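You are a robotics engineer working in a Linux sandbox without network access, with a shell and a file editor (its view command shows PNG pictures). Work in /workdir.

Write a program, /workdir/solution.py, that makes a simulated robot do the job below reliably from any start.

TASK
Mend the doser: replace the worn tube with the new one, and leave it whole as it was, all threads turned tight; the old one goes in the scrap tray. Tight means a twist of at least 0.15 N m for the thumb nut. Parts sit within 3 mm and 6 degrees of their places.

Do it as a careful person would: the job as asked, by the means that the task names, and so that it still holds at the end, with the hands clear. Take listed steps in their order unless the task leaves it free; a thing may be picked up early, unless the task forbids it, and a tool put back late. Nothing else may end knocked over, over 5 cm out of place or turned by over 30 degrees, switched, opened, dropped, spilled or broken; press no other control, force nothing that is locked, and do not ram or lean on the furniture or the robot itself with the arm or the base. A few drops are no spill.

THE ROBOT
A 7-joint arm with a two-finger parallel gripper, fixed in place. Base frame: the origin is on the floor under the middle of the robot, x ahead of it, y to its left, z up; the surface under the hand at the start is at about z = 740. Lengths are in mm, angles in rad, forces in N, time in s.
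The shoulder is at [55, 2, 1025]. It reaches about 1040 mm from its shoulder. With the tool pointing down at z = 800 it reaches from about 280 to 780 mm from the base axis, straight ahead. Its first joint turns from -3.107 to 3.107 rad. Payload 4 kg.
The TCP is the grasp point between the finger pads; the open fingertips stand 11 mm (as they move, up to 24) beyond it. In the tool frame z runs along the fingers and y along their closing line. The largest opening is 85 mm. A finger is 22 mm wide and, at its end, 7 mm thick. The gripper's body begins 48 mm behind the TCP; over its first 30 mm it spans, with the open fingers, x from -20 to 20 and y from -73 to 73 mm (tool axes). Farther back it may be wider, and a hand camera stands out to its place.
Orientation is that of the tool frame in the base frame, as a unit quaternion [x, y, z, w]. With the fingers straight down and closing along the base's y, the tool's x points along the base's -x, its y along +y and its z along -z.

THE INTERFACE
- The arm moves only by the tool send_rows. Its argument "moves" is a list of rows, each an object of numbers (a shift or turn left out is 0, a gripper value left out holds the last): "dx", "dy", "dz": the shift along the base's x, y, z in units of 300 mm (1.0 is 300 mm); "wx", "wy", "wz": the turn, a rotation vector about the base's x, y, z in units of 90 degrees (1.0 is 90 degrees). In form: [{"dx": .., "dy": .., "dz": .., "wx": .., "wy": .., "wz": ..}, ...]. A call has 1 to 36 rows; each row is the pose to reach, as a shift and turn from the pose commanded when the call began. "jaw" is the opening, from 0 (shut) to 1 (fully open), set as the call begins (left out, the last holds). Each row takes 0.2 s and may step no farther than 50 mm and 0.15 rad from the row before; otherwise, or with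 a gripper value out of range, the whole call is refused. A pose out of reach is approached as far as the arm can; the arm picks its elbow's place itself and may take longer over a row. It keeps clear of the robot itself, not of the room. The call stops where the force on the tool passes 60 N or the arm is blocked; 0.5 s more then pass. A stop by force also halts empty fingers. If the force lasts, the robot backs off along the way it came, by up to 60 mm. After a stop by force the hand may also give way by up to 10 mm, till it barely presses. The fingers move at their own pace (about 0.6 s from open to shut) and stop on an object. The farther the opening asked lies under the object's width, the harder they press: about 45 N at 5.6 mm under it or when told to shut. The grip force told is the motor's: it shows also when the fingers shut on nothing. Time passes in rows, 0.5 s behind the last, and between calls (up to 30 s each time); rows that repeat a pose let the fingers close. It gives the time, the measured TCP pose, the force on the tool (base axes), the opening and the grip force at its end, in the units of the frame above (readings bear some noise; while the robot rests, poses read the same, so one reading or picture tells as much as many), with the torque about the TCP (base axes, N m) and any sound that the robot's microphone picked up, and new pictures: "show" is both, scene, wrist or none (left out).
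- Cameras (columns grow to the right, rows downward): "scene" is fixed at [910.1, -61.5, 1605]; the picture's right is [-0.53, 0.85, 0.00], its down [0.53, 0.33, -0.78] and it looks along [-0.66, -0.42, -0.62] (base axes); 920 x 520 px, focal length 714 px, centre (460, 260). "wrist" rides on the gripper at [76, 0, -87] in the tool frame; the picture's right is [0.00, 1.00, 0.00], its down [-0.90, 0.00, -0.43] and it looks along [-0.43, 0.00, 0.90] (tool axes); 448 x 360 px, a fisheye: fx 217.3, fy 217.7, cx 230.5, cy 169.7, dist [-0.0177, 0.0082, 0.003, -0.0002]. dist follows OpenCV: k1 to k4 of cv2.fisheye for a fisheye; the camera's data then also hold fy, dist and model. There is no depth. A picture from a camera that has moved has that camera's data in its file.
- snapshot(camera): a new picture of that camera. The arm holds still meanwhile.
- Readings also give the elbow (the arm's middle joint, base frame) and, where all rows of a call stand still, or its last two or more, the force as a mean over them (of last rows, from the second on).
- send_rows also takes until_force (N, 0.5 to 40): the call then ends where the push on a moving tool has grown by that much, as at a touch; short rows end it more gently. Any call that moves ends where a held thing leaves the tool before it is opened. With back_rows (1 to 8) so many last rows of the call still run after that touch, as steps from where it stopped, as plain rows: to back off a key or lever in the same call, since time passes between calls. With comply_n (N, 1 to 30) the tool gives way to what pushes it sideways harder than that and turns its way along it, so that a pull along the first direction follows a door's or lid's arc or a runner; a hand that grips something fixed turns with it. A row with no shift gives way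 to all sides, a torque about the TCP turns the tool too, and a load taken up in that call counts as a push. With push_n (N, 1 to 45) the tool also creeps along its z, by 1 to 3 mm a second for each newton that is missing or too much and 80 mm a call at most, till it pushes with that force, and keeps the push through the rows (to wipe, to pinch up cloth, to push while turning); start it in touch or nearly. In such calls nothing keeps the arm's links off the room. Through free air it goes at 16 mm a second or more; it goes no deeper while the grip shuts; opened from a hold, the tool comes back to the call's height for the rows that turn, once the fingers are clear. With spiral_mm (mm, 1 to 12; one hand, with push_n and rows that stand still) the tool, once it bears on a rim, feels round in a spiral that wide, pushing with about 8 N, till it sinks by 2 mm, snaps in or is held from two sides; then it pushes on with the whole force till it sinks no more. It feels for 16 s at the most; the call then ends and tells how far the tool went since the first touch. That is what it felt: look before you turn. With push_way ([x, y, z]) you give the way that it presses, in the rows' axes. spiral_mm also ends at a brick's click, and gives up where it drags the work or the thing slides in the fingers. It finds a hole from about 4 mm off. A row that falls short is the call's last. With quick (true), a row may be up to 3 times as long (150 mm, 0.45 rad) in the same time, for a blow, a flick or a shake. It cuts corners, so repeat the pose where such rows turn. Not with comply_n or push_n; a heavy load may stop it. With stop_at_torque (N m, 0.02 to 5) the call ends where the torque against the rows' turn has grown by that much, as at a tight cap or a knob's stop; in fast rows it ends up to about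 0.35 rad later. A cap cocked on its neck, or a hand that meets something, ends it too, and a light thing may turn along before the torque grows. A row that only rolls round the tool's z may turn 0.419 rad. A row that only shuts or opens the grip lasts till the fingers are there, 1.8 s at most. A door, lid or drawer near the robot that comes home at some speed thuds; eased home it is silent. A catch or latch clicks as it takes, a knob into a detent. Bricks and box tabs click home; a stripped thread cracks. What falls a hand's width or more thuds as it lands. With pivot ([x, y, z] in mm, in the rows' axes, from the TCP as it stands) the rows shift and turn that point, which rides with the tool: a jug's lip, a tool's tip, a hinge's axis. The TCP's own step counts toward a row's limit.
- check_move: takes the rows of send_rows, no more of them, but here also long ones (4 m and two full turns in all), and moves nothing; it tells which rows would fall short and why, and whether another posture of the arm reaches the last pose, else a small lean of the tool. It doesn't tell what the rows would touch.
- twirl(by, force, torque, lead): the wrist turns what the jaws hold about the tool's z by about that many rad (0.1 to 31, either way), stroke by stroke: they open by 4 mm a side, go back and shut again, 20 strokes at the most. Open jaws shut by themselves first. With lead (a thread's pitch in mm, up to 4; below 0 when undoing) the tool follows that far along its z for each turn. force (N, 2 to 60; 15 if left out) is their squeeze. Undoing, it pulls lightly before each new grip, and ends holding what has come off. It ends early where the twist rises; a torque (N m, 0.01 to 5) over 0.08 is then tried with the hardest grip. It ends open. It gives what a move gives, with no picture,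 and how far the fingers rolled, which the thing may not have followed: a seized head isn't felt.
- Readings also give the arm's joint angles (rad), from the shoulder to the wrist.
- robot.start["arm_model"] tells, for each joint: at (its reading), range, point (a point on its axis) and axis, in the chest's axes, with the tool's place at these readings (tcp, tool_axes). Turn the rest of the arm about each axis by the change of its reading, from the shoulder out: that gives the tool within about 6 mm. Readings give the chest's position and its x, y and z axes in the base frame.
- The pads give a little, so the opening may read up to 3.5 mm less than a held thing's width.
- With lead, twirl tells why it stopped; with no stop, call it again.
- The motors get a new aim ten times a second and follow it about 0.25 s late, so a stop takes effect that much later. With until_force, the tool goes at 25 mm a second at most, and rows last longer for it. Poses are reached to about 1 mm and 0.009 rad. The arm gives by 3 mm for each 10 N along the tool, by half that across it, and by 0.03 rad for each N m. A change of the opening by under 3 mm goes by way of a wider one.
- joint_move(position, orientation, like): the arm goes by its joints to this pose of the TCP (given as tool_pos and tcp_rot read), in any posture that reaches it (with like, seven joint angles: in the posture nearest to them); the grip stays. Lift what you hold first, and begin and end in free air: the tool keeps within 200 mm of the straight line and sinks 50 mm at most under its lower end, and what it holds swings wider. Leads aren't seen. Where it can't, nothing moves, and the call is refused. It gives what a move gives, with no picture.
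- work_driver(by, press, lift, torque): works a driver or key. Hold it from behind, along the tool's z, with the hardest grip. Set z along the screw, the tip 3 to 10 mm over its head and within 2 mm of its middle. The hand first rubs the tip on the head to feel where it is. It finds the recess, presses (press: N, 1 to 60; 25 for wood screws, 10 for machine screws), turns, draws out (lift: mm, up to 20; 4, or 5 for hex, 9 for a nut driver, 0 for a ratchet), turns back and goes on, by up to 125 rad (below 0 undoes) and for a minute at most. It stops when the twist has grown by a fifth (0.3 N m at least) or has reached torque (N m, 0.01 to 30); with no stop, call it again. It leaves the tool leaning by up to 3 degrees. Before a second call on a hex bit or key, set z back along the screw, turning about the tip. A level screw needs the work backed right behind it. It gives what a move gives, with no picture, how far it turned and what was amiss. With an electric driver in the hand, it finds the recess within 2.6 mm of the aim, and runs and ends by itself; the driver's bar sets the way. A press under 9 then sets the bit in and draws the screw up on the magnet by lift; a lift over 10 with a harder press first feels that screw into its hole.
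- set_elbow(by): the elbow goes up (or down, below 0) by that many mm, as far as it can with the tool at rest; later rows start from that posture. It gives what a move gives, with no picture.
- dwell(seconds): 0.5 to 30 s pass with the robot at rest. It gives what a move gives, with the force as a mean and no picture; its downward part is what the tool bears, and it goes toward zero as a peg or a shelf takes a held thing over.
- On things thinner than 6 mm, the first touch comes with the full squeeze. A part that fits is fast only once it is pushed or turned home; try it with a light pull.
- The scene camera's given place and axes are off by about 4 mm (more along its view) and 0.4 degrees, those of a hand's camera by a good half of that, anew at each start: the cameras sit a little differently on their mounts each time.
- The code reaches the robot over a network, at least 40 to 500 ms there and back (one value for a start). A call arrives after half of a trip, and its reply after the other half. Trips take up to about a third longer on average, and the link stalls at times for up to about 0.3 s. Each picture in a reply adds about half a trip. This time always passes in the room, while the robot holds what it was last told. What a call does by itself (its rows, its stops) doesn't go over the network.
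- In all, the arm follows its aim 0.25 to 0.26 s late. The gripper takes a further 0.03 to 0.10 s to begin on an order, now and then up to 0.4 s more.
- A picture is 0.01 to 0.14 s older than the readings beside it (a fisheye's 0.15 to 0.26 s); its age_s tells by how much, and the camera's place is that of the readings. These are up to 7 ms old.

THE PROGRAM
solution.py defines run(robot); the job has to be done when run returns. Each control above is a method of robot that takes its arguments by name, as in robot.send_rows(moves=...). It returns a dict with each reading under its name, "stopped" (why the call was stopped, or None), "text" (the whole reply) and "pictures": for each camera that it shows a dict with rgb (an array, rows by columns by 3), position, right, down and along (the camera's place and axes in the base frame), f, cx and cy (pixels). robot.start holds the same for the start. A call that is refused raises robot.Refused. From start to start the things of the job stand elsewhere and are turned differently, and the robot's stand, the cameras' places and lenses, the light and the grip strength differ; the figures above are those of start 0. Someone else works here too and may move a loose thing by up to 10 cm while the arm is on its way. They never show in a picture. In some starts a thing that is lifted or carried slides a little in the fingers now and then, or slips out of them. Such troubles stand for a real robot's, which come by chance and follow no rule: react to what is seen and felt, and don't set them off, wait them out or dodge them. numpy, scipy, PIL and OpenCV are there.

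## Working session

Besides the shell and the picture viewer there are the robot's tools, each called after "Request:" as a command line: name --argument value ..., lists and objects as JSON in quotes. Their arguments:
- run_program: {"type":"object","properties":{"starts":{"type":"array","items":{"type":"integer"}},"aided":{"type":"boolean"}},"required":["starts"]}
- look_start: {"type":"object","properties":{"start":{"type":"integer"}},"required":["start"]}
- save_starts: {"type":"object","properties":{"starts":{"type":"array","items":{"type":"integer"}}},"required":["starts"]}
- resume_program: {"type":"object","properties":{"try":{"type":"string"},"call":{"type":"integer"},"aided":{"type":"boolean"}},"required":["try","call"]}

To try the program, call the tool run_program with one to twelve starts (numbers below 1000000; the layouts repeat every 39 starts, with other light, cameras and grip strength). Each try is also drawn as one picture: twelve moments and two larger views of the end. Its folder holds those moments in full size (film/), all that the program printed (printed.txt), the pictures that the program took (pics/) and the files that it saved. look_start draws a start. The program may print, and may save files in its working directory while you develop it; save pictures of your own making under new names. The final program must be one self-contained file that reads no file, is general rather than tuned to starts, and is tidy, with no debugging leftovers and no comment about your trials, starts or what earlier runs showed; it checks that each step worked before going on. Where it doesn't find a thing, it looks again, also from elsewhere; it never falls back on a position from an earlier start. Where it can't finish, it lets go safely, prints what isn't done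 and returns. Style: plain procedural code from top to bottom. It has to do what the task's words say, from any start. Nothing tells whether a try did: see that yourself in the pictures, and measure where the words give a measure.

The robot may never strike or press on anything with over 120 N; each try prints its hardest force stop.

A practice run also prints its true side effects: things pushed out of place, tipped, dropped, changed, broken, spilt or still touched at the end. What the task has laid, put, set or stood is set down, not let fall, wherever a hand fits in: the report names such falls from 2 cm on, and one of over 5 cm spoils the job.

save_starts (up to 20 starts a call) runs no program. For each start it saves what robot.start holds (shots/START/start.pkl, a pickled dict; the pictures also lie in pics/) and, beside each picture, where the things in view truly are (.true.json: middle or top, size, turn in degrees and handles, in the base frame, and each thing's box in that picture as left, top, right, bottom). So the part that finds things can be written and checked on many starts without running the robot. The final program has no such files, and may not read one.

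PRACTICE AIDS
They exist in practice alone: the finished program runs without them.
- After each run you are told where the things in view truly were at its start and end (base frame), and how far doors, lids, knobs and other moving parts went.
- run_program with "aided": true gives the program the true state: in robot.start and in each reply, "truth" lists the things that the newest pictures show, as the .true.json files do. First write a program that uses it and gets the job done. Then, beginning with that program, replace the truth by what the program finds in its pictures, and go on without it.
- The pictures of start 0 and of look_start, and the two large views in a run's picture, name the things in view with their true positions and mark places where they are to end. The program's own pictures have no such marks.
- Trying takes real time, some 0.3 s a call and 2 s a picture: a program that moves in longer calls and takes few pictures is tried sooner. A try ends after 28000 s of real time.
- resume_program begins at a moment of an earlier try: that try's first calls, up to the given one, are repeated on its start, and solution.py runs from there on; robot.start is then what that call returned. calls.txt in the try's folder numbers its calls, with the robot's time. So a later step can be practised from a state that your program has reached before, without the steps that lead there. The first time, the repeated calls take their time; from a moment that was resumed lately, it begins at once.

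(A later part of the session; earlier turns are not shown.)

View /workdir/v/a.png

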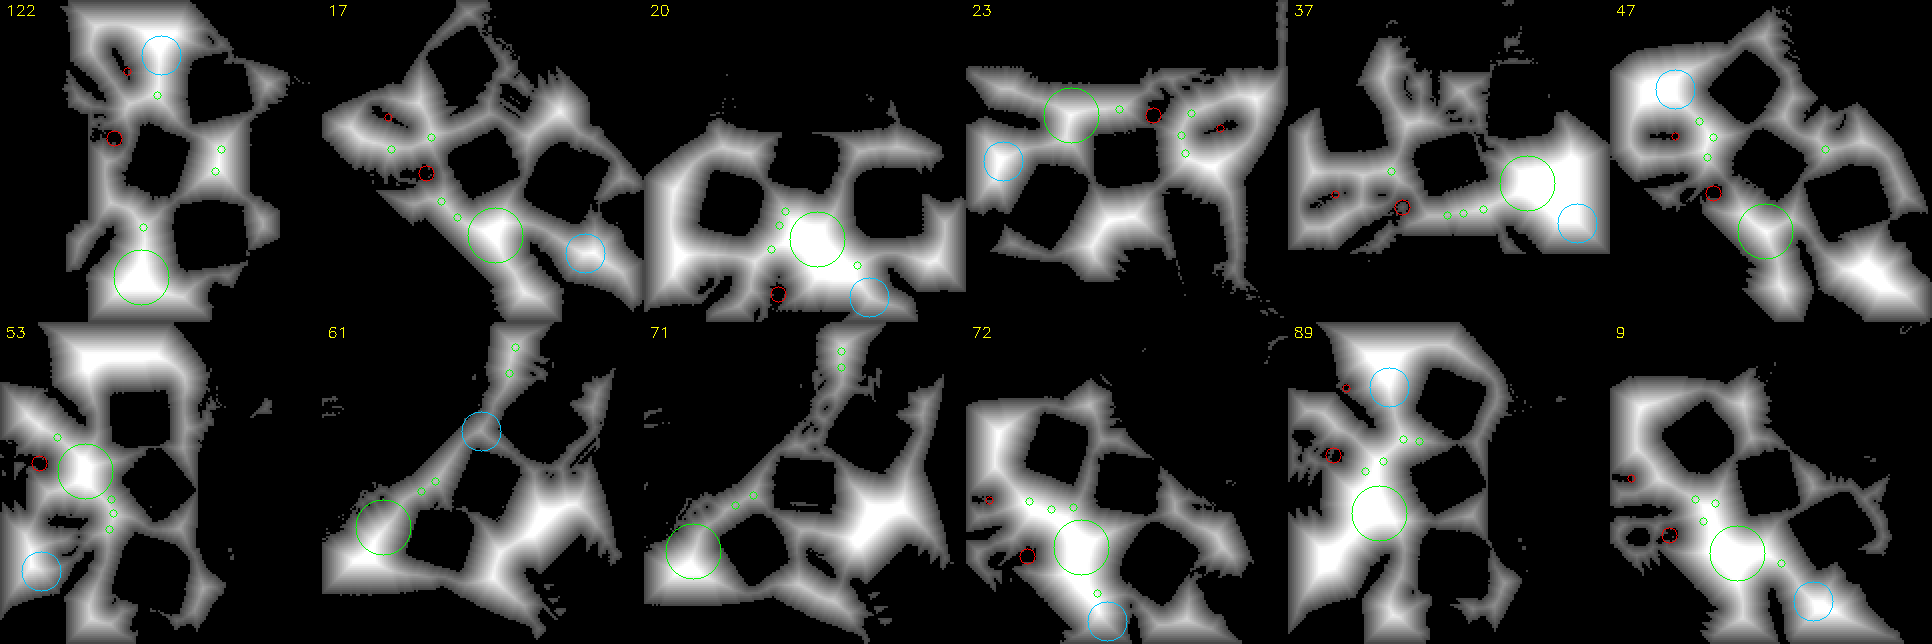

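```bash
cd /workdir && ls && cat build.sh && cat m0_head.py m1_geom.py
```

```text
base.py
build.sh
dev.py
e1.py
e2.py
e3.py
e4.py
e5.py
e6.py
m0_head.py
m1_geom.py
m2_cam.py
m3_arm.py
m4_find.py
mont.py
mounts012.pkl
o0.txt
o1.txt
pics
pr.sh
res0.pkl
res1.pkl
runs
shots
solution.py
start0
t1.py
t2.py
t3.py
t4.py
t5.py
t6.py
t7.py
t8.py
t9.py
v
vis.py
#!/bin/bash
cd /workdir
if [ "$1" = final ]; then cat m[0-9]_*.py | grep -v '# DEV$' > solution.py
else cat m[0-9]_*.py x_dev.py $2 > solution.py; fi
python3 -c "import ast;ast.parse(open('solution.py').read())" && wc -l solution.py
"""Mend the doser: open it, swap the worn tube for the new one and close it again.

Lengths are in mm, angles in rad, and poses are 4 x 4 matrices in the base frame.
"""

import cv2
import numpy as np
from scipy import ndimage
from scipy.spatial.transform import Rotation

TABLE = 740.0
CARRY = TABLE + 110                # a foot or fingertip at this height clears all but the leaflet
LOOKOUT = TABLE + 300              # the hand at this height clears the leaflet too
TIGHT = 0.25                       # N m, safely over the twist that the task asks for
MOUNT_ERROR = (2.5, 2.5, 3.5, 0.005, 0.005, 0.005)
WOOD_TONE = np.array([0.15, 0.25, 5.3], np.float32)
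UP = np.array([0.0, 0.0, 1.0])

state = {"mount": np.zeros(6)}


# ---------------------------------------------------------------- frames


def wrap(angle):
    return (angle + np.pi) % (2 * np.pi) - np.pi


def unit(v):
    return v / (np.linalg.norm(v, axis=-1, keepdims=True) + 1e-12)


def frame(position=(0, 0, 0), turn=(0, 0, 0)):
    """A 4 x 4 pose from a position and a rotation vector."""
    pose = np.eye(4)
    pose[:3, :3] = Rotation.from_rotvec(turn).as_matrix()
    pose[:3, 3] = position
    return pose


def level(position, yaw=0.0):
    return frame(position, (0, 0, yaw))


def downward(position, yaw):
    """The tool pointing straight down, its camera on the side of yaw."""
    return level(position, yaw) @ frame(turn=(np.pi, 0, 0))


def shifted(pose, by):
    return frame(by) @ pose


def raised(pose, by):
    return shifted(pose, (0, 0, by))


def turned(pose, turn, about=None):
    about = pose[:3, 3] if about is None else about
    return frame(about, turn) @ frame(-about) @ pose


def place(pose, points):
    return np.asarray(points, float) @ pose[:3, :3].T + pose[:3, 3]


def yaw_of(pose):
    return np.arctan2(pose[1, 0], pose[0, 0])


def tilt_of(pose):
    return np.arccos(np.clip(pose[2, 2], -1, 1))


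def turn_between(first, second):
    return Rotation.from_matrix(second[:3, :3] @ first[:3, :3].T).as_rotvec()


def gap(first, second):
    """The level distance between two poses."""
    return np.linalg.norm(first[:2, 3] - second[:2, 3])


def heading(angle):
    return np.array([np.cos(angle), np.sin(angle), 0.0])


# ---------------------------------------------------------------- shapes


def ring(radius, x=0.0, start=0.0, end=2 * np.pi):
    angles = np.linspace(start, end, max(12, int(radius * abs(end - start) / 1.5)))
    return np.stack([x + radius * np.cos(angles), radius * np.sin(angles)], 1)


def box(x0, x1, y0, y1):
    return np.array([[x0, y0], [x1, y0], [x1, y1], [x0, y1], [x0, y0]], float)


def horseshoe(outer, inner, leg):
    return np.vstack([[[outer, -leg]], ring(outer, end=np.pi), [[-outer, -leg], [-inner, -leg]],
                      ring(inner, start=np.pi, end=0), [[inner, -leg], [outer, -leg]]])


def solid(*prisms):
    """Edge samples and a height map of prisms (outline, bottom, top, rounding).

    An outline runs anticlockwise round matter and clockwise round a hole.
    """
    samples = []
    heights = np.full((400, 400), -1e3, np.float32)
    for outline, bottom, top, rounding in sorted(prisms, key=lambda prism: prism[2]):
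        for a, b in zip(outline, outline[1:]):
            count = int(np.ceil(np.linalg.norm(b - a) / 2.5))
            along = unit(b - a)
            samples += [[*(a + (b - a) * (k + 0.5) / count), along[1], -along[0], bottom, top, rounding]
                        for k in range(count)]
        if cv2.contourArea(outline.astype(np.float32), oriented=True) > 1:
            cv2.fillPoly(heights, [np.round(outline * 2 + 200).astype(np.int32)], float(top))
    return {"samples": np.array(samples), "heights": heights}


def visible_edges(shape, eye):
    """Points, tangents and outward normals of the edges seen from eye, in the shape's frame."""
    x, y, nx, ny, bottom, top, rounding = shape["samples"].T
    normal = np.stack([nx, ny, 0 * nx], 1)
    tangent = np.cross(UP, normal)
    upper, lower = np.stack([x, y, top], 1), np.stack([x, y, bottom], 1)
    view = unit(eye - upper)
    facing = (view * normal).sum(1) > 0
    side = unit(np.cross(tangent, view))
    side *= np.sign((side * normal).sum(1))[:, None]
    wall = np.abs(side[:, 2]) * (top - bottom) / np.linalg.norm(eye - upper, axis=1)
    near, far = (upper, lower) if eye[2] > top.mean() else (lower, upper)
    outline = np.where(facing[:, None], far, near) + side * rounding[:, None]
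    crease = facing & (wall > 0.02) & (rounding == 0)
    points = np.vstack([outline, near[crease]])
    tangent, side = np.vstack([tangent, tangent[crease]]), np.vstack([side, side[crease]])
    rays = (points + side)[:, None] + unit(eye - points)[:, None] * np.arange(2, 70, 2)[:, None]
    cells = np.clip(np.round(rays[..., :2] * 2 + 200).astype(int), 0, 399)
    seen = ~(shape["heights"][cells[..., 1], cells[..., 0]] > rays[..., 2]).any(1)
    return points[seen], tangent[seen], side[seen]


def moved(prisms, x=0.0, y=0.0, z=0.0):
    return [(outline + (x, y), bottom + z, top + z, rounding) for outline, bottom, top, rounding in prisms]


# A part's origin is the middle of its foot; the doser's is on the table under the rotor's shaft,
# with x through the studs and y towards the bend of the tube.
BODY = [(box(-71.6, 71.6, -73.4, 55.4), 4, 47.2, 2.5), (horseshoe(45.9, 41.7, 39.7), 51, 74, 0)]
NUT = [(ring(12.3), 6, 18, 0), (ring(3.5)[::-1], 18, 18, 0)]
ROLLER = [(ring(12.2), 17.5, 19.3, 0), (ring(3.3)[::-1], 19.3, 19.3, 0)]
KNOB = [(ring(9.6), 11, 23, 0)]
PLATE = [(box(-73, 73, -46, 46), 0, 4, 0)] + [(ring(3.5, x)[::-1], 2, 2, 0) for x in (60, -60)]
BRIDGE = [(box(-49, 49, -5.85, 5.85), 1, 22, 0)]
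LOOP = moved([(horseshoe(35.4, 35.4, 51), 4.5, 4.5, 3.3)], y=58)
RIM = [(box(-74, 74, -94, 94), 22, 24, 0)]
POSTS = [(ring(7, x), 51, 74, 0) for x in (60, -60)]

# Bounds on redness, yellowness and brightness, relative to the table's wood.
BLACK = ((-0.45, -0.55, -3.0), (0.06, 0.0, -0.3))
GREY = ((-0.37, -0.45, -0.6), (-0.09, -0.1, 0.25))
WHITE = ((-0.32, -0.38, -0.15), (-0.03, -0.07, 0.9))
BROWN = ((-0.12, -0.08, -1.2), (0.2, 0.35, 0.05))
ORANGE = ((0.06, 0.0, -1.2), (0.9, 1.3, 0.35))
RED = ((0.3, -0.4, -1.3), (1.3, 0.05, -0.1))

# For each kind of thing: its shape, some points of known colour, and for the parts the width between the
# fingers, the opening to approach with, the TCP's height over the foot and the depth of the seat.
KINDS = {
    "doser": {"prisms": BODY + POSTS, "colour": GREY,
              "spots": [(x, y, 50) for x in (-64, 64) for y in (-65, -35, 30, 45)]},
    "tray": {"prisms": RIM, "colour": RED, "spots": [(x, y, 10) for x, y in ring(45)]},
    "nut": {"prisms": NUT, "colour": BLACK, "spots": [(x, y, 18) for x, y in ring(8)],
            "width": 25, "opening": 40, "hold": 27.5, "depth": 10},
    "roller": {"prisms": ROLLER, "colour": ORANGE, "spots": [(x, y, 19) for x, y in ring(8)],
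               "width": 25, "opening": 31.5, "hold": 33, "depth": 18},
    "cover": {"prisms": KNOB + PLATE, "colour": BLACK, "spots": [(x, y, 23) for x, y in ring(5)],
              "width": 20, "opening": 40, "hold": 31.5, "depth": 14},
    "tube": {"prisms": BRIDGE + LOOP, "colour": WHITE, "spots": [(x, 0, 22) for x in range(-40, 41, 8)],
             "width": 12, "opening": 28, "hold": 29.5, "depth": 24},
}
THINGS = {
    "doser": dict(KINDS["doser"], kind="doser"),
    "scrap tray": dict(KINDS["tray"], kind="tray"),
    "first nut": dict(KINDS["nut"], kind="nut", seat=(60, 0, 78)),
    "second nut": dict(KINDS["nut"], kind="nut", seat=(-60, 0, 78)),
    "cover": dict(KINDS["cover"], kind="cover", seat=(0, 0, 74)),
    "first roller": dict(KINDS["roller"], kind="roller", seat=(21, 0, 53)),
    "second roller": dict(KINDS["roller"], kind="roller", seat=(-21, 0, 53)),
    "worn tube": dict(KINDS["tube"], kind="tube", seat=(0, -58, 50), colour=BROWN),
    "new tube": dict(KINDS["tube"], kind="tube", seat=(0, -58, 50)),
}
NUTS, ROLLERS = ("first nut", "second nut"), ("first roller", "second roller")
ROUND = NUTS + ROLLERS


def shape_of(name):
    """A thing's shape; the doser's includes the opaque parts that are on it now."""
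    prisms = list(THINGS[name]["prisms"])
    if name == "doser":
        for part in sorted(state["fitted"]):
            prisms += moved(KNOB if part == "cover" else THINGS[part]["prisms"], *THINGS[part]["seat"])
    return solid(*prisms)
```

```bash
cd /workdir && cat m2_cam.py m3_arm.py
```

```text
# ---------------------------------------------------------------- pictures


def fingertip(opening):
    """How far the fingertips stand beyond the TCP."""
    return np.interp(opening, (0, 25, 40, 60, 85), (24.2, 23.7, 22.4, 19.0, 11.0))


def camera_pose(view, mount=None):
    """Where a picture was taken from, with the hand camera's mounting error taken out."""
    if view["opening"] is None:
        return view["given"]
    mount = state["mount"] if mount is None else mount
    return view["given"] @ frame(mount[:3], mount[3:])


def project(view, points, mount=None):
    camera = camera_pose(view, mount)
    v = (points - camera[:3, 3]) @ camera[:3, :3]
    if view.get("model") == "fisheye":
        radius = np.hypot(v[..., 0], v[..., 1]) + 1e-9
        angle = np.arctan2(radius, v[..., 2])
        scale = angle * np.polyval([*view["dist"][::-1], 1], angle ** 2) / radius
    else:
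        scale = 1 / np.maximum(v[..., 2], 1)
    return np.stack([view["cx"] + view["f"] * scale * v[..., 0],
                     view["cy"] + view.get("fy", view["f"]) * scale * v[..., 1]], -1) - 0.5


def sample(image, pixels, how=cv2.INTER_LINEAR):
    return cv2.remap(image, np.clip(pixels, -9, 9999).astype(np.float32), None, how)


def finger_blocks(opening):
    """The corners of the gripper's convex pieces, in the tool frame."""
    half, tip = opening / 2, fingertip(opening)
    pieces = [[(11, half, tip), (11, half + 7.5, tip), (11, half, tip - 38), (11, half + 7.5, tip - 38)],
              [(8, half + 7, tip - 2), (8, half + 14, tip - 4), (8, half + 16, tip - 38), (8, half + 7, tip - 38)],
              [(19, half - 1, tip - 39), (15, half + 32, tip - 34), (20, 5, -58), (20, 73, -48)],
              [(38, 0, -60), (38, 70, -60), (38, 0, -85), (38, 70, -85), (0, 0, -48), (0, 70, -48)]]
    return [np.array([(sx * x, sy * y, z) for x, y, z in piece for sx in (1, -1)], float)
            for piece in pieces for sy in (1, -1)]


def make_view(picture, tool, opening):
    """A picture with its pose and a mask of the pixels that show the room."""
    view = dict(picture, tool=tool, opening=opening, given=np.eye(4))
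    view["given"][:3] = np.column_stack([picture[k] for k in ("right", "down", "along", "position")])
    view["colour"] = np.asarray(picture["rgb"], np.float32)
    clear = np.zeros(view["colour"].shape[:2], np.uint8)
    clear[2:-2, 2:-2] = 1
    if opening is not None:
        rows, columns = np.indices(clear.shape)
        clear[np.hypot(columns - view["cx"], rows - view["cy"]) > 1.05 * view["f"]] = 0
        clear[rows > view["cy"] + 0.58 * view["f"]] = 0
        for block in finger_blocks(opening):
            hull = cv2.convexHull(np.round(project(view, place(tool, block))).astype(np.int32))
            cv2.fillConvexPoly(clear, hull, 0)
        margin = 5 if state["mount"].any() else 17
        clear = cv2.erode(clear, np.ones((margin, margin), np.uint8))
    view["clear"] = clear
    smooth = cv2.GaussianBlur(view["colour"], (0, 0), 0.8) + 8
    red, green, blue = np.log(smooth).transpose(2, 0, 1)
    tone = np.dstack([red - green, green - blue, green])
    warm = (clear > 0) & (red > green) & (red - green < 0.4) & (red - blue > 0.12) & (green > np.log(80))
    view["tone"] = tone - (np.median(tone[warm], axis=0) if warm.sum() > 2000 else WOOD_TONE)
    return view


def tone_at(view, points):
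    """Redness, yellowness and brightness at some points, as logs relative to the table's wood."""
    pixels = project(view, points)[None]
    seen = sample(view["clear"], pixels, cv2.INTER_NEAREST)[0] > 0
    return np.median(sample(view["tone"], pixels)[0][seen], axis=0) if seen.any() else np.full(3, np.nan)


def match_edges(view, shape, pose, reach, mount):
    """For each visible edge point, the strongest change of colour within reach pixels across it."""
    eye = place(np.linalg.inv(pose), camera_pose(view, mount)[:3, 3])
    points, tangent, _ = visible_edges(shape, eye)
    pixels = project(view, place(pose, points), mount)
    along = unit(project(view, place(pose, points + 0.1 * tangent), mount) - pixels)
    across = along[:, ::-1] * (1, -1)
    steps = np.arange(-reach - 1.5, reach + 1.6, 0.5)
    lines = pixels[:, None] + across[:, None] * steps[:, None]
    colours = sum(sample(view["colour"], lines + along[:, None] * k, cv2.INTER_CUBIC) for k in (-1, 0, 1)) / 3
    slope = np.linalg.norm(colours[:, 2:] - colours[:, :-2], axis=2)
    before, middle, after = slope[:, :-2], slope[:, 1:-1], slope[:, 2:]
    clear = sample(view["clear"], lines[:, 2:-2], cv2.INTER_NEAREST) > 0
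    peaks = middle * ((middle >= before) & (middle > after) & (middle > 5) & clear)
    best = (np.arange(len(points)), np.argmax(peaks * np.exp(-(steps[2:-2] / reach) ** 2), axis=1))
    bend = np.minimum(before[best] - 2 * middle[best] + after[best], -1e-6)
    offset = steps[2:-2][best[1]] + np.clip(0.25 * (before[best] - after[best]) / bend, -0.5, 0.5)
    keep = clear[:, clear.shape[1] // 2]
    weight = np.minimum(peaks[best] / 20, 1)
    return points[keep], (pixels + across * offset[:, None])[keep], across[keep], weight[keep]


def fit(views, shape, guess, freedom, reaches=(6, 4, 3, 2, 2), calibrate=False):
    """Move a shape from guess till its edges lie on the pictures' edges.

    freedom holds the expected errors of the guess (three shifts, three turns, in the shape's axes).
    With calibrate the hand camera's mount is fitted too. Gives the pose and the share of edges found.
    """
    scale = np.array([*freedom, *(MOUNT_ERROR if calibrate else np.zeros(6))])
    values = np.concatenate([np.zeros(6), state["mount"]])
    free = np.flatnonzero(scale)

    def misses(v):
        pose = guess @ frame(v[:3], v[3:6])
        return np.concatenate([((project(view, place(pose, points), v[6:]) - found) * across).sum(1)
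                               for view, (points, found, across, _) in zip(views, matches)])

    for reach in reaches:
        pose = guess @ frame(values[:3], values[3:6])
        matches = [match_edges(view, shape, pose, reach, values[6:]) for view in views]
        strength = np.concatenate([match[3] for match in matches])
        if len(strength) < 12:
            return guess, 0.0
        for _ in range(3):
            miss = misses(values)
            slopes = np.stack([(misses(values + 0.01 * scale * (np.arange(12) == k)) - miss) / 0.01
                               for k in free], 1)
            weighted = slopes.T * strength / (1 + (miss / (0.25 * reach)) ** 2)
            values[free] -= scale[free] * np.linalg.solve(weighted @ slopes + np.eye(len(free)),
                                                          weighted @ miss + values[free] / scale[free])
    if calibrate:
        state["mount"] = values[6:]
    return guess @ frame(values[:3], values[3:6]), np.mean((np.abs(misses(values)) < 0.8) & (strength > 0))


def level_grid(centre, radius, cell, height):
    steps = np.arange(-radius, radius + cell / 2, cell)
    x, y = np.meshgrid(centre[0] + steps, centre[1] + steps)
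    return np.dstack([x, y, np.full_like(x, height)])


def candidates(view, shape, centre, radius, yaws, count=4):
    """Level poses round centre at which the shape's upper edges agree best with the picture's edges."""
    cell = np.clip(np.linalg.norm(camera_pose(view)[:3, 3] - centre) / view["f"] * 1.5, 1.5, 3.0)
    samples = shape["samples"]
    half = int(np.hypot(samples[:, 0], samples[:, 1]).max() / cell) + 3
    layers = []
    for top in np.unique(samples[:, 5]):
        grid = level_grid(centre, radius + half * cell, cell, centre[2] + top)
        pixels = project(view, grid)
        flat = sample(view["colour"], pixels)
        dx, dy = cv2.Sobel(flat, -1, 1, 0, scale=1 / 8), cv2.Sobel(flat, -1, 0, 1, scale=1 / 8)
        tensor = cv2.GaussianBlur(np.dstack([(dx * dx - dy * dy).sum(2), 2 * (dx * dy).sum(2),
                                             (dx * dx + dy * dy).sum(2)]), (0, 0), 0.8)
        clear = sample(view["clear"], pixels, cv2.INTER_NEAREST)[..., None]
        layers.append((samples[samples[:, 5] == top], clear * tensor[..., :2] / (tensor[..., 2:] + 60)))
    best, best_yaw = -np.inf, 0.0
    for yaw in yaws:
        score = 0
        for part, edges in layers:
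            normal = (part[:, 2] + 1j * part[:, 3]) * np.exp(1j * yaw)
            point = ((part[:, 0] + 1j * part[:, 1]) * np.exp(1j * yaw) + normal * part[:, 6]) / cell
            template = np.zeros((2 * half + 1, 2 * half + 1, 2), np.float32)
            np.add.at(template, (np.round(point.imag + half).astype(int), np.round(point.real + half).astype(int)),
                      np.stack([(normal ** 2).real, (normal ** 2).imag], 1))
            score = score + cv2.matchTemplate(edges, template, cv2.TM_CCORR) / len(samples)
        best_yaw, best = np.where(score > best, yaw, best_yaw), np.maximum(best, score)
    rows, columns = np.nonzero((best == ndimage.maximum_filter(best, 9)) & (best > 0.1))
    order = np.argsort(-best[rows, columns])[:count]
    state["scores"] = best[rows, columns][order]  # DEV
    return [level((*grid[r + half, c + half, :2], centre[2]), best_yaw[r, c])
            for r, c in zip(rows[order], columns[order])]


# ---------------------------------------------------------------- the arm


def note(reply, in_step=False):
    """Keep a reply's readings. Unless the arm is known to be in step, its aim is taken from them."""
    state["reading"] = reply
    state["tool"] = frame(reply["tool_pos"], Rotation.from_quat(reply["tcp_rot"]).as_rotvec())
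    if not in_step:
        state["aim"], state["steps"] = state["tool"], 1
    return reply


def opening():
    return state["reading"]["gripper_width"]


def follow(poses, **options):
    """Send the tool through poses, one row each. Tells whether it went all the way."""
    for first in range(0, len(poses), 36):
        aim, chunk = state["aim"], poses[first:first + 36]
        rows = [dict(zip(("dx", "dy", "dz", "wx", "wy", "wz"),
                         map(float, [*(pose - aim)[:3, 3] / 300, *turn_between(aim, pose) / (np.pi / 2)])))
                for pose in chunk]
        reply = state["robot"].send_rows(moves=rows, **options)
        note(reply, in_step=not reply["stopped"])
        if reply["stopped"]:
            return False
        state["aim"] = chunk[-1]
    aim, tool = state["aim"], state["tool"]
    if "jaw" not in options and np.linalg.norm((tool - aim)[:3, 3]) < 4:
        state["steps"] = min(state["steps"] + 1, 4)
        state["aim"] = between(aim, tool, 1 / state["steps"])
    return True


def between(first, second, share):
    return shifted(turned(first, turn_between(first, second) * share), (second - first)[:3, 3] * share)


def line(start, goal, step):
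    count = int(np.ceil(max(np.linalg.norm((goal - start)[:3, 3]) / step,
                            np.linalg.norm(turn_between(start, goal)) / 0.12, 1)))
    return [between(start, goal, k / count) for k in range(1, count + 1)]


def slide(goal, step=20, rest=0, **options):
    return follow(line(state["aim"], goal, step) + [goal] * rest, **options)


def set_jaw(width):
    follow([state["aim"]], jaw=width / 85)


def bearing(point):
    return np.arctan2(point[1] - state["shoulder"][1], point[0] - state["shoulder"][0])


def wrist_turn(pose):
    """About the last joint's angle at this tool pose."""
    return wrap(yaw_of(pose) - bearing(pose[:3, 3]))


def overreach(pose):
    return np.linalg.norm(place(pose, (0, 0, -state["hand"])) - state["shoulder"]) - state["span"]


def reachable(pose, slack=3.0):
    """The pose, leant outward about the fingertips as far as it takes to come within reach."""
    axis, tips = np.cross(heading(bearing(pose[:3, 3])), UP), place(pose, (0, 0, 20))
    for lean in np.arange(0, 1.0, 0.002):
        leant = turned(pose, axis * lean, tips)
        if overreach(leant) < -slack:
            break
    return leant


def untilted(pose):
    """Split a tool pose into its yaw and its lean from straight down."""
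    axis = np.cross(-UP, pose[:3, 2])
    lean = unit(axis) * np.arctan2(np.linalg.norm(axis), -pose[2, 2])
    return yaw_of(turned(pose, -lean)), lean


def swing(start, goal):
    """Poses from start to goal that turn the wrist the way its range allows."""
    (yaw, lean), (goal_yaw, goal_lean) = untilted(start), untilted(goal)
    here, there = bearing(start[:3, 3]), bearing(goal[:3, 3])
    joint = state["reading"]["joint angles"][6]
    turn = wrap(goal_yaw - there) - joint - wrap(yaw - here - joint) + wrap(there - here)
    shift = (goal - start)[:3, 3]
    count = int(np.ceil(max(np.linalg.norm(shift) / 35, (abs(turn) + np.linalg.norm(goal_lean - lean)) / 0.13, 1)))
    return [turned(downward(start[:3, 3] + shift * s, yaw + turn * s), lean + (goal_lean - lean) * s)
            for s in np.arange(1, count + 1) / count]


def lowest(tool):
    """The height of the lowest point of the fingers, and of what they hold, at a tool pose."""
    points = np.vstack(finger_blocks(opening())[:2])
    if state["held"]:
        outline = np.vstack([prism[0] for prism in THINGS[state["held"]]["prisms"]])
        points = np.vstack([points, place(state["grip"], np.pad(outline, ((0, 0), (0, 1))))])
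    return place(tool, points)[:, 2].min()


def travel(goal, height=CARRY):
    """Go up, across and down to goal, and come to rest there."""
    aim = state["aim"]
    start, end = (reachable(raised(pose, max(0, height - lowest(pose)))) for pose in (aim, goal))
    goal = reachable(goal)
    arrived = follow(line(aim, start, 25) + swing(start, end) + line(end, goal, 25) + [goal])
    if not arrived and not state["held"]:
        raise RuntimeError("the arm was stopped on its way: " + state["reading"]["stopped"])
    return arrived


def settle(goal):
    """Slide to goal and work off the arm's scatter."""
    slide(goal, step=8, rest=1)
    for _ in range(4):
        miss = (place(goal, (0, 0, 25)) - place(state["tool"], (0, 0, 25))) * (1, 1, 0)
        if np.linalg.norm(miss) < 0.45:
            break
        slide(shifted(state["aim"], 0.7 * miss))


def lower(height, step, force=3):
    """Go straight down to a height. Tells whether something was touched on the way."""
    return not slide(raised(state["aim"], height - state["aim"][2, 3]), step, until_force=force)


def raise_elbow():
    """Get above everything and bring the arm into its plain elbow-up posture."""
    slide(raised(state["aim"], LOOKOUT + 60 - state["aim"][2, 3]), step=35)
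    joints, position = state["reading"]["joint angles"], state["aim"][:3, 3]
    if abs(joints[2]) > 0.3:
        turn = np.clip(joints[6], -1.75, 1.75)
        goal = downward(position, bearing(position) + turn)
        try:
            note(state["robot"].joint_move(position=position.tolist(),
                                           orientation=Rotation.from_matrix(goal[:3, :3]).as_quat().tolist(),
                                           like=[float(bearing(position)), 0.2, 0, 1.5, 0, 1.45, float(turn)]))
        except state["robot"].Refused:
            print("The arm keeps the posture that it started in.")
```

```bash
cd /workdir && cat m4_find.py && cat dev.py && cat pr.sh
```

```text
# ---------------------------------------------------------------- finding things


def look(camera="wrist"):
    picture = state["robot"].snapshot(camera=camera)["pictures"][camera]
    return make_view(picture, state["tool"], opening() if camera == "wrist" else None)


def has_colour(view, name, pose):
    low, high = THINGS[name]["colour"]
    tone = tone_at(view, place(pose, THINGS[name]["spots"]))
    return np.all((tone > low) & (tone < high))


def confirm(views, name, guess, freedom=None):
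    """The thing's pose close to guess and the share of its edges that show; no share if its colour is wrong."""
    if freedom is None:
        freedom = (4, 4, 0, 0, 0, 0 if name in ROUND else 0.08)
    pose, share = fit(views, shape_of(name), guess, freedom, (5, 3, 2, 2))
    trace_fit(views, name, guess, pose, share)  # DEV
    return pose, share * any(has_colour(view, name, pose) for view in views)


def search(view, name, centre, radius):
    """The pose of a thing that stands within radius of centre, or None."""
    half_turn = THINGS[name]["kind"] in ("tray", "cover")
    yaws = [0.0] if name in ROUND else np.radians(np.arange(0, 180 if half_turn else 360, 6))
    others = [pose for other, pose in state["poses"].items() if other != name and other in ROUND + ("cover",)]
    found = [confirm([view], name, guess) for guess in candidates(view, shape_of(name), centre, radius, yaws, 12)
             if has_colour(view, name, guess) and (name not in ROUND or all(gap(guess, o) > 15 for o in others))]
    pose, share = max(found, key=lambda result: result[1], default=(None, 0))
    if share < (0.45 if name in ("doser", "cover", "scrap tray") else 0.66):
        return None
    if half_turn and name in state["poses"] and pose[:3, 0] @ state["poses"][name][:3, 0] < 0:
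        pose = turned(pose, UP * np.pi)
    return pose


def on_table(point):
    return np.array([point[0], point[1], TABLE])


def scene_middle(view):
    return view["position"] + view["along"] * (TABLE - view["position"][2]) / view["along"][2]


def survey(point):
    """Three pictures from high above a point, with the hand camera turned to all sides."""
    out = bearing(point)
    distance = np.clip(np.linalg.norm((point - state["shoulder"])[:2]), 380, 570)
    position = on_table(state["shoulder"]) + heading(out) * distance + UP * (LOOKOUT - TABLE)
    side = 1.75 if state["reading"]["joint angles"][6] > 0 else -1.75
    views = []
    for turn in (side, 0, -side):
        travel(downward(position, out + turn), LOOKOUT - 20)
        views.append(look())
    return views


def search_table(name):
    """Look for a thing on the whole table: with the scene camera, then with the hand from several places."""
    scene = look("scene")
    middle = scene_middle(scene)
    pose = search(scene, name, middle, 600)
    aside = np.cross(UP, heading(bearing(middle)))
    for shift in (0, 280, -280):
        if pose is None:
            set_jaw(85)
            for view in survey(middle + aside * shift) + [look("scene")]:
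                pose = search(view, name, middle + aside * shift, 550) if pose is None else pose
    if pose is None:
        raise RuntimeError(f"the {name} is nowhere to be seen")
    return pose


def calibrate():
    """Find the doser, and with it the hand camera's true mount, from all round. Gives the pictures."""
    doser = search_table("doser")
    for _ in range(3):
        high = survey(doser[:3, 3])
        found = [pose for view in high[::-1] if (pose := search(view, "doser", doser[:3, 3], 140)) is not None]
        if not found:
            doser = search_table("doser")
            continue
        doser, near = found[0], []
        side = 1.75 if state["reading"]["joint angles"][6] > 0 else -1.75
        for turn, height in ((side, 135), (0, 135), (-side, 135)):
            travel(downward(doser[:3, 3] + UP * height, bearing(doser[:3, 3]) + turn))
            near.append(look())
        shape = shape_of("doser")
        doser, _ = fit(high + near, shape, doser, (5, 5, 0, 0, 0, 0.1), (10, 8, 6, 4, 3, 2, 2), calibrate=True)
        shares = [fit([view], shape, doser, (0.1, 0.1, 0, 0, 0, 0), (2,))[1] for view in high + near]
        log("calibrated", state["mount"].round(4), np.round(shares, 2))  # DEV
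        if min(shares[3:]) > 0.5 and np.median(shares[:3]) > 0.4:
            state["poses"]["doser"] = doser
            return high + near
        state["mount"] = np.zeros(6)
    raise RuntimeError("the pictures of the doser do not agree")


def see(view, name):
    """Update a thing's pose from a picture; it may have been moved. Tells whether it shows."""
    known = state["poses"][name]
    pose, share = confirm([view], name, known)
    if share < (0.55 if name in ("doser", "cover", "scrap tray") else 0.7):
        pose = search(view, name, known[:3, 3], 150)
    if pose is not None:
        state["poses"][name] = pose
    return pose is not None


def seat_of(name):
    return state["poses"]["doser"] @ frame(THINGS[name]["seat"])


def map_table(views):
    """Keep, for a grid round the doser, the distance to the nearest place that is not bare table."""
    centre = state["poses"]["doser"][:3, 3]
    blocked = False
    for height in (0, 30, 60, 95):
        grid = level_grid(centre, 480, 6, TABLE + height)
        bare, other = 0, 0
        for view in views:
            red, yellow, bright = view["tone"].transpose(2, 0, 1)
            wood = (np.abs(red) < 0.1) & (np.abs(yellow) < 0.13) & (red + yellow > -0.15) & (bright > -0.6)
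            seen = sample(view["clear"] * (1 + wood.astype(np.uint8)), project(view, grid), cv2.INTER_NEAREST)
            bare, other = bare + (seen == 2), other + (seen == 1)
        blocked |= (bare <= other) if height == 0 else (other >= 2) & (bare == 0)
    state["grid"] = grid[..., :2]
    state["room"] = ndimage.distance_transform_edt(np.pad(~blocked, 1))[1:-1, 1:-1] * 6


def footprint(name, pose):
    """The middle and radius of a circle round a thing."""
    outline = np.vstack([prism[0] for prism in THINGS[name]["prisms"]])
    middle, radius = cv2.minEnclosingCircle(outline.astype(np.float32))
    return place(pose, (*middle, 0))[:2], radius


def free_spot(name):
    """A bare place near the doser, with room for a part and for the hand."""
    grid, doser = state["grid"], state["poses"]["doser"][:2, 3]
    size = footprint(name, np.eye(4))[1]
    spare = state["room"] - max(size + 10, 62)
    circles = [footprint(other, pose) for other, pose in state["poses"].items() if other != name]
    for middle, radius in circles + state["taken"]:
        spare = np.minimum(spare, np.linalg.norm(grid - middle, axis=2) - radius - size - 20)
    spare = np.minimum(spare, np.linalg.norm(grid - doser, axis=2) - 140)
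    distance = np.linalg.norm(grid - state["shoulder"][:2], axis=2)
    spare[(distance < 340) | (distance > state["span"] - 50)] = -np.inf
    for share in np.linspace(0.4, 1, 13):
        passed = (grid - doser) * share
        cells = np.round(passed / 6).astype(int) + len(grid) // 2
        spare -= 10 * ((state["room"][cells[..., 1], cells[..., 0]] == 0) & (np.linalg.norm(passed, axis=2) > 130))
    merit = np.minimum(spare, 25) + 3 * np.minimum(spare, 0) - 0.15 * np.linalg.norm(grid - doser, axis=2)
    best = np.unravel_index(np.argmax(merit), merit.shape)
    log("spot", name, grid[best].round(), "spare", round(spare[best]))  # DEV
    if spare[best] < -20:
        raise RuntimeError(f"there is no room to put the {name} down")
    return on_table(grid[best])


from vis import *
import os
for f in sorted(glob.glob('m[0-9]_*.py')): exec(compile(open(f).read(),f,'exec'))
def T_of(sh):
    T=np.eye(4);T[:3,:3]=sh['R'];T[:3,3]=sh['p'];return T
def V(sh): return make_view(sh['pic'],T_of(sh),sh['w'] if sh['pic'].get('model') else None)
def tru(L,n): return [x for x in L if x['name']==n]
def overlay(view,items,sc=3,crop=None):
    im=cv2.resize((255*(view['colour']/255)**0.7).astype(np.uint8),None,fx=sc,fy=sc,interpolation=cv2.INTER_CUBIC)
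    m=cv2.resize(view['clear'],None,fx=sc,fy=sc,interpolation=cv2.INTER_NEAREST)
    cv2.drawContours(im,cv2.findContours(m,cv2.RETR_LIST,cv2.CHAIN_APPROX_NONE)[0],-1,(0,120,255),1)
    allp=[]
    for shape,pose in items:
        P=visible_edges(shape,place(np.linalg.inv(pose),camera_pose(view)[:3,3]))[0]
        uv=(project(view,place(pose,P))+0.5)*sc-0.5; allp.append(uv)
        for u in uv: cv2.circle(im,tuple(np.round(u*8).astype(int)),6,(0,255,0),-1,cv2.LINE_AA,3)
    if crop:
        p=np.vstack(allp); c=((p.min(0)+p.max(0))/2); im=cv2.getRectSubPix(im,crop,(float(int(c[0])),float(int(c[1]))))
    return im
np.set_printoptions(suppress=True,linewidth=200)
def true_pose(L,name):
    n={'doser':'rotor','scrap tray':'scrap'}.get(name,name); x=tru(L,n)
    if not x: return None
    x=x[0]; c=x.get('centre',x.get('top')); a=np.radians(x['yaw'])
    if 'tube' in name: return level([*c[:2],c[2]-10.5],a)@frame((0,-40,0))
    return level([*c[:2],740],a)
SPOT={'doser':[[(x,y,50) for x in(-65,65) for y in(-65,-35,45)],[(x,y,74) for x,y in ring(44,end=np.pi)]],'new tube':[[(x,0,22) for x in range(-40,41,8)],[(x,y+58,6) for x,y in ring(35.4,end=np.pi)]],'scrap tray':[[(x,y,10) for x,y in ring(40)]]}
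def log(*a,**k): pass
def trace_fit(*a): pass
ALL={'first nut','second nut','cover','first roller','second roller','worn tube'}
state.update(fitted=set(ALL),poses={},taken=[],shoulder=np.array([60,0,1024.7]),span=735.,hand=309.5,held=None)
#!/bin/bash
cat $(ls -d runs/* | tail -${1:-1} | head -1)/log.txt
```

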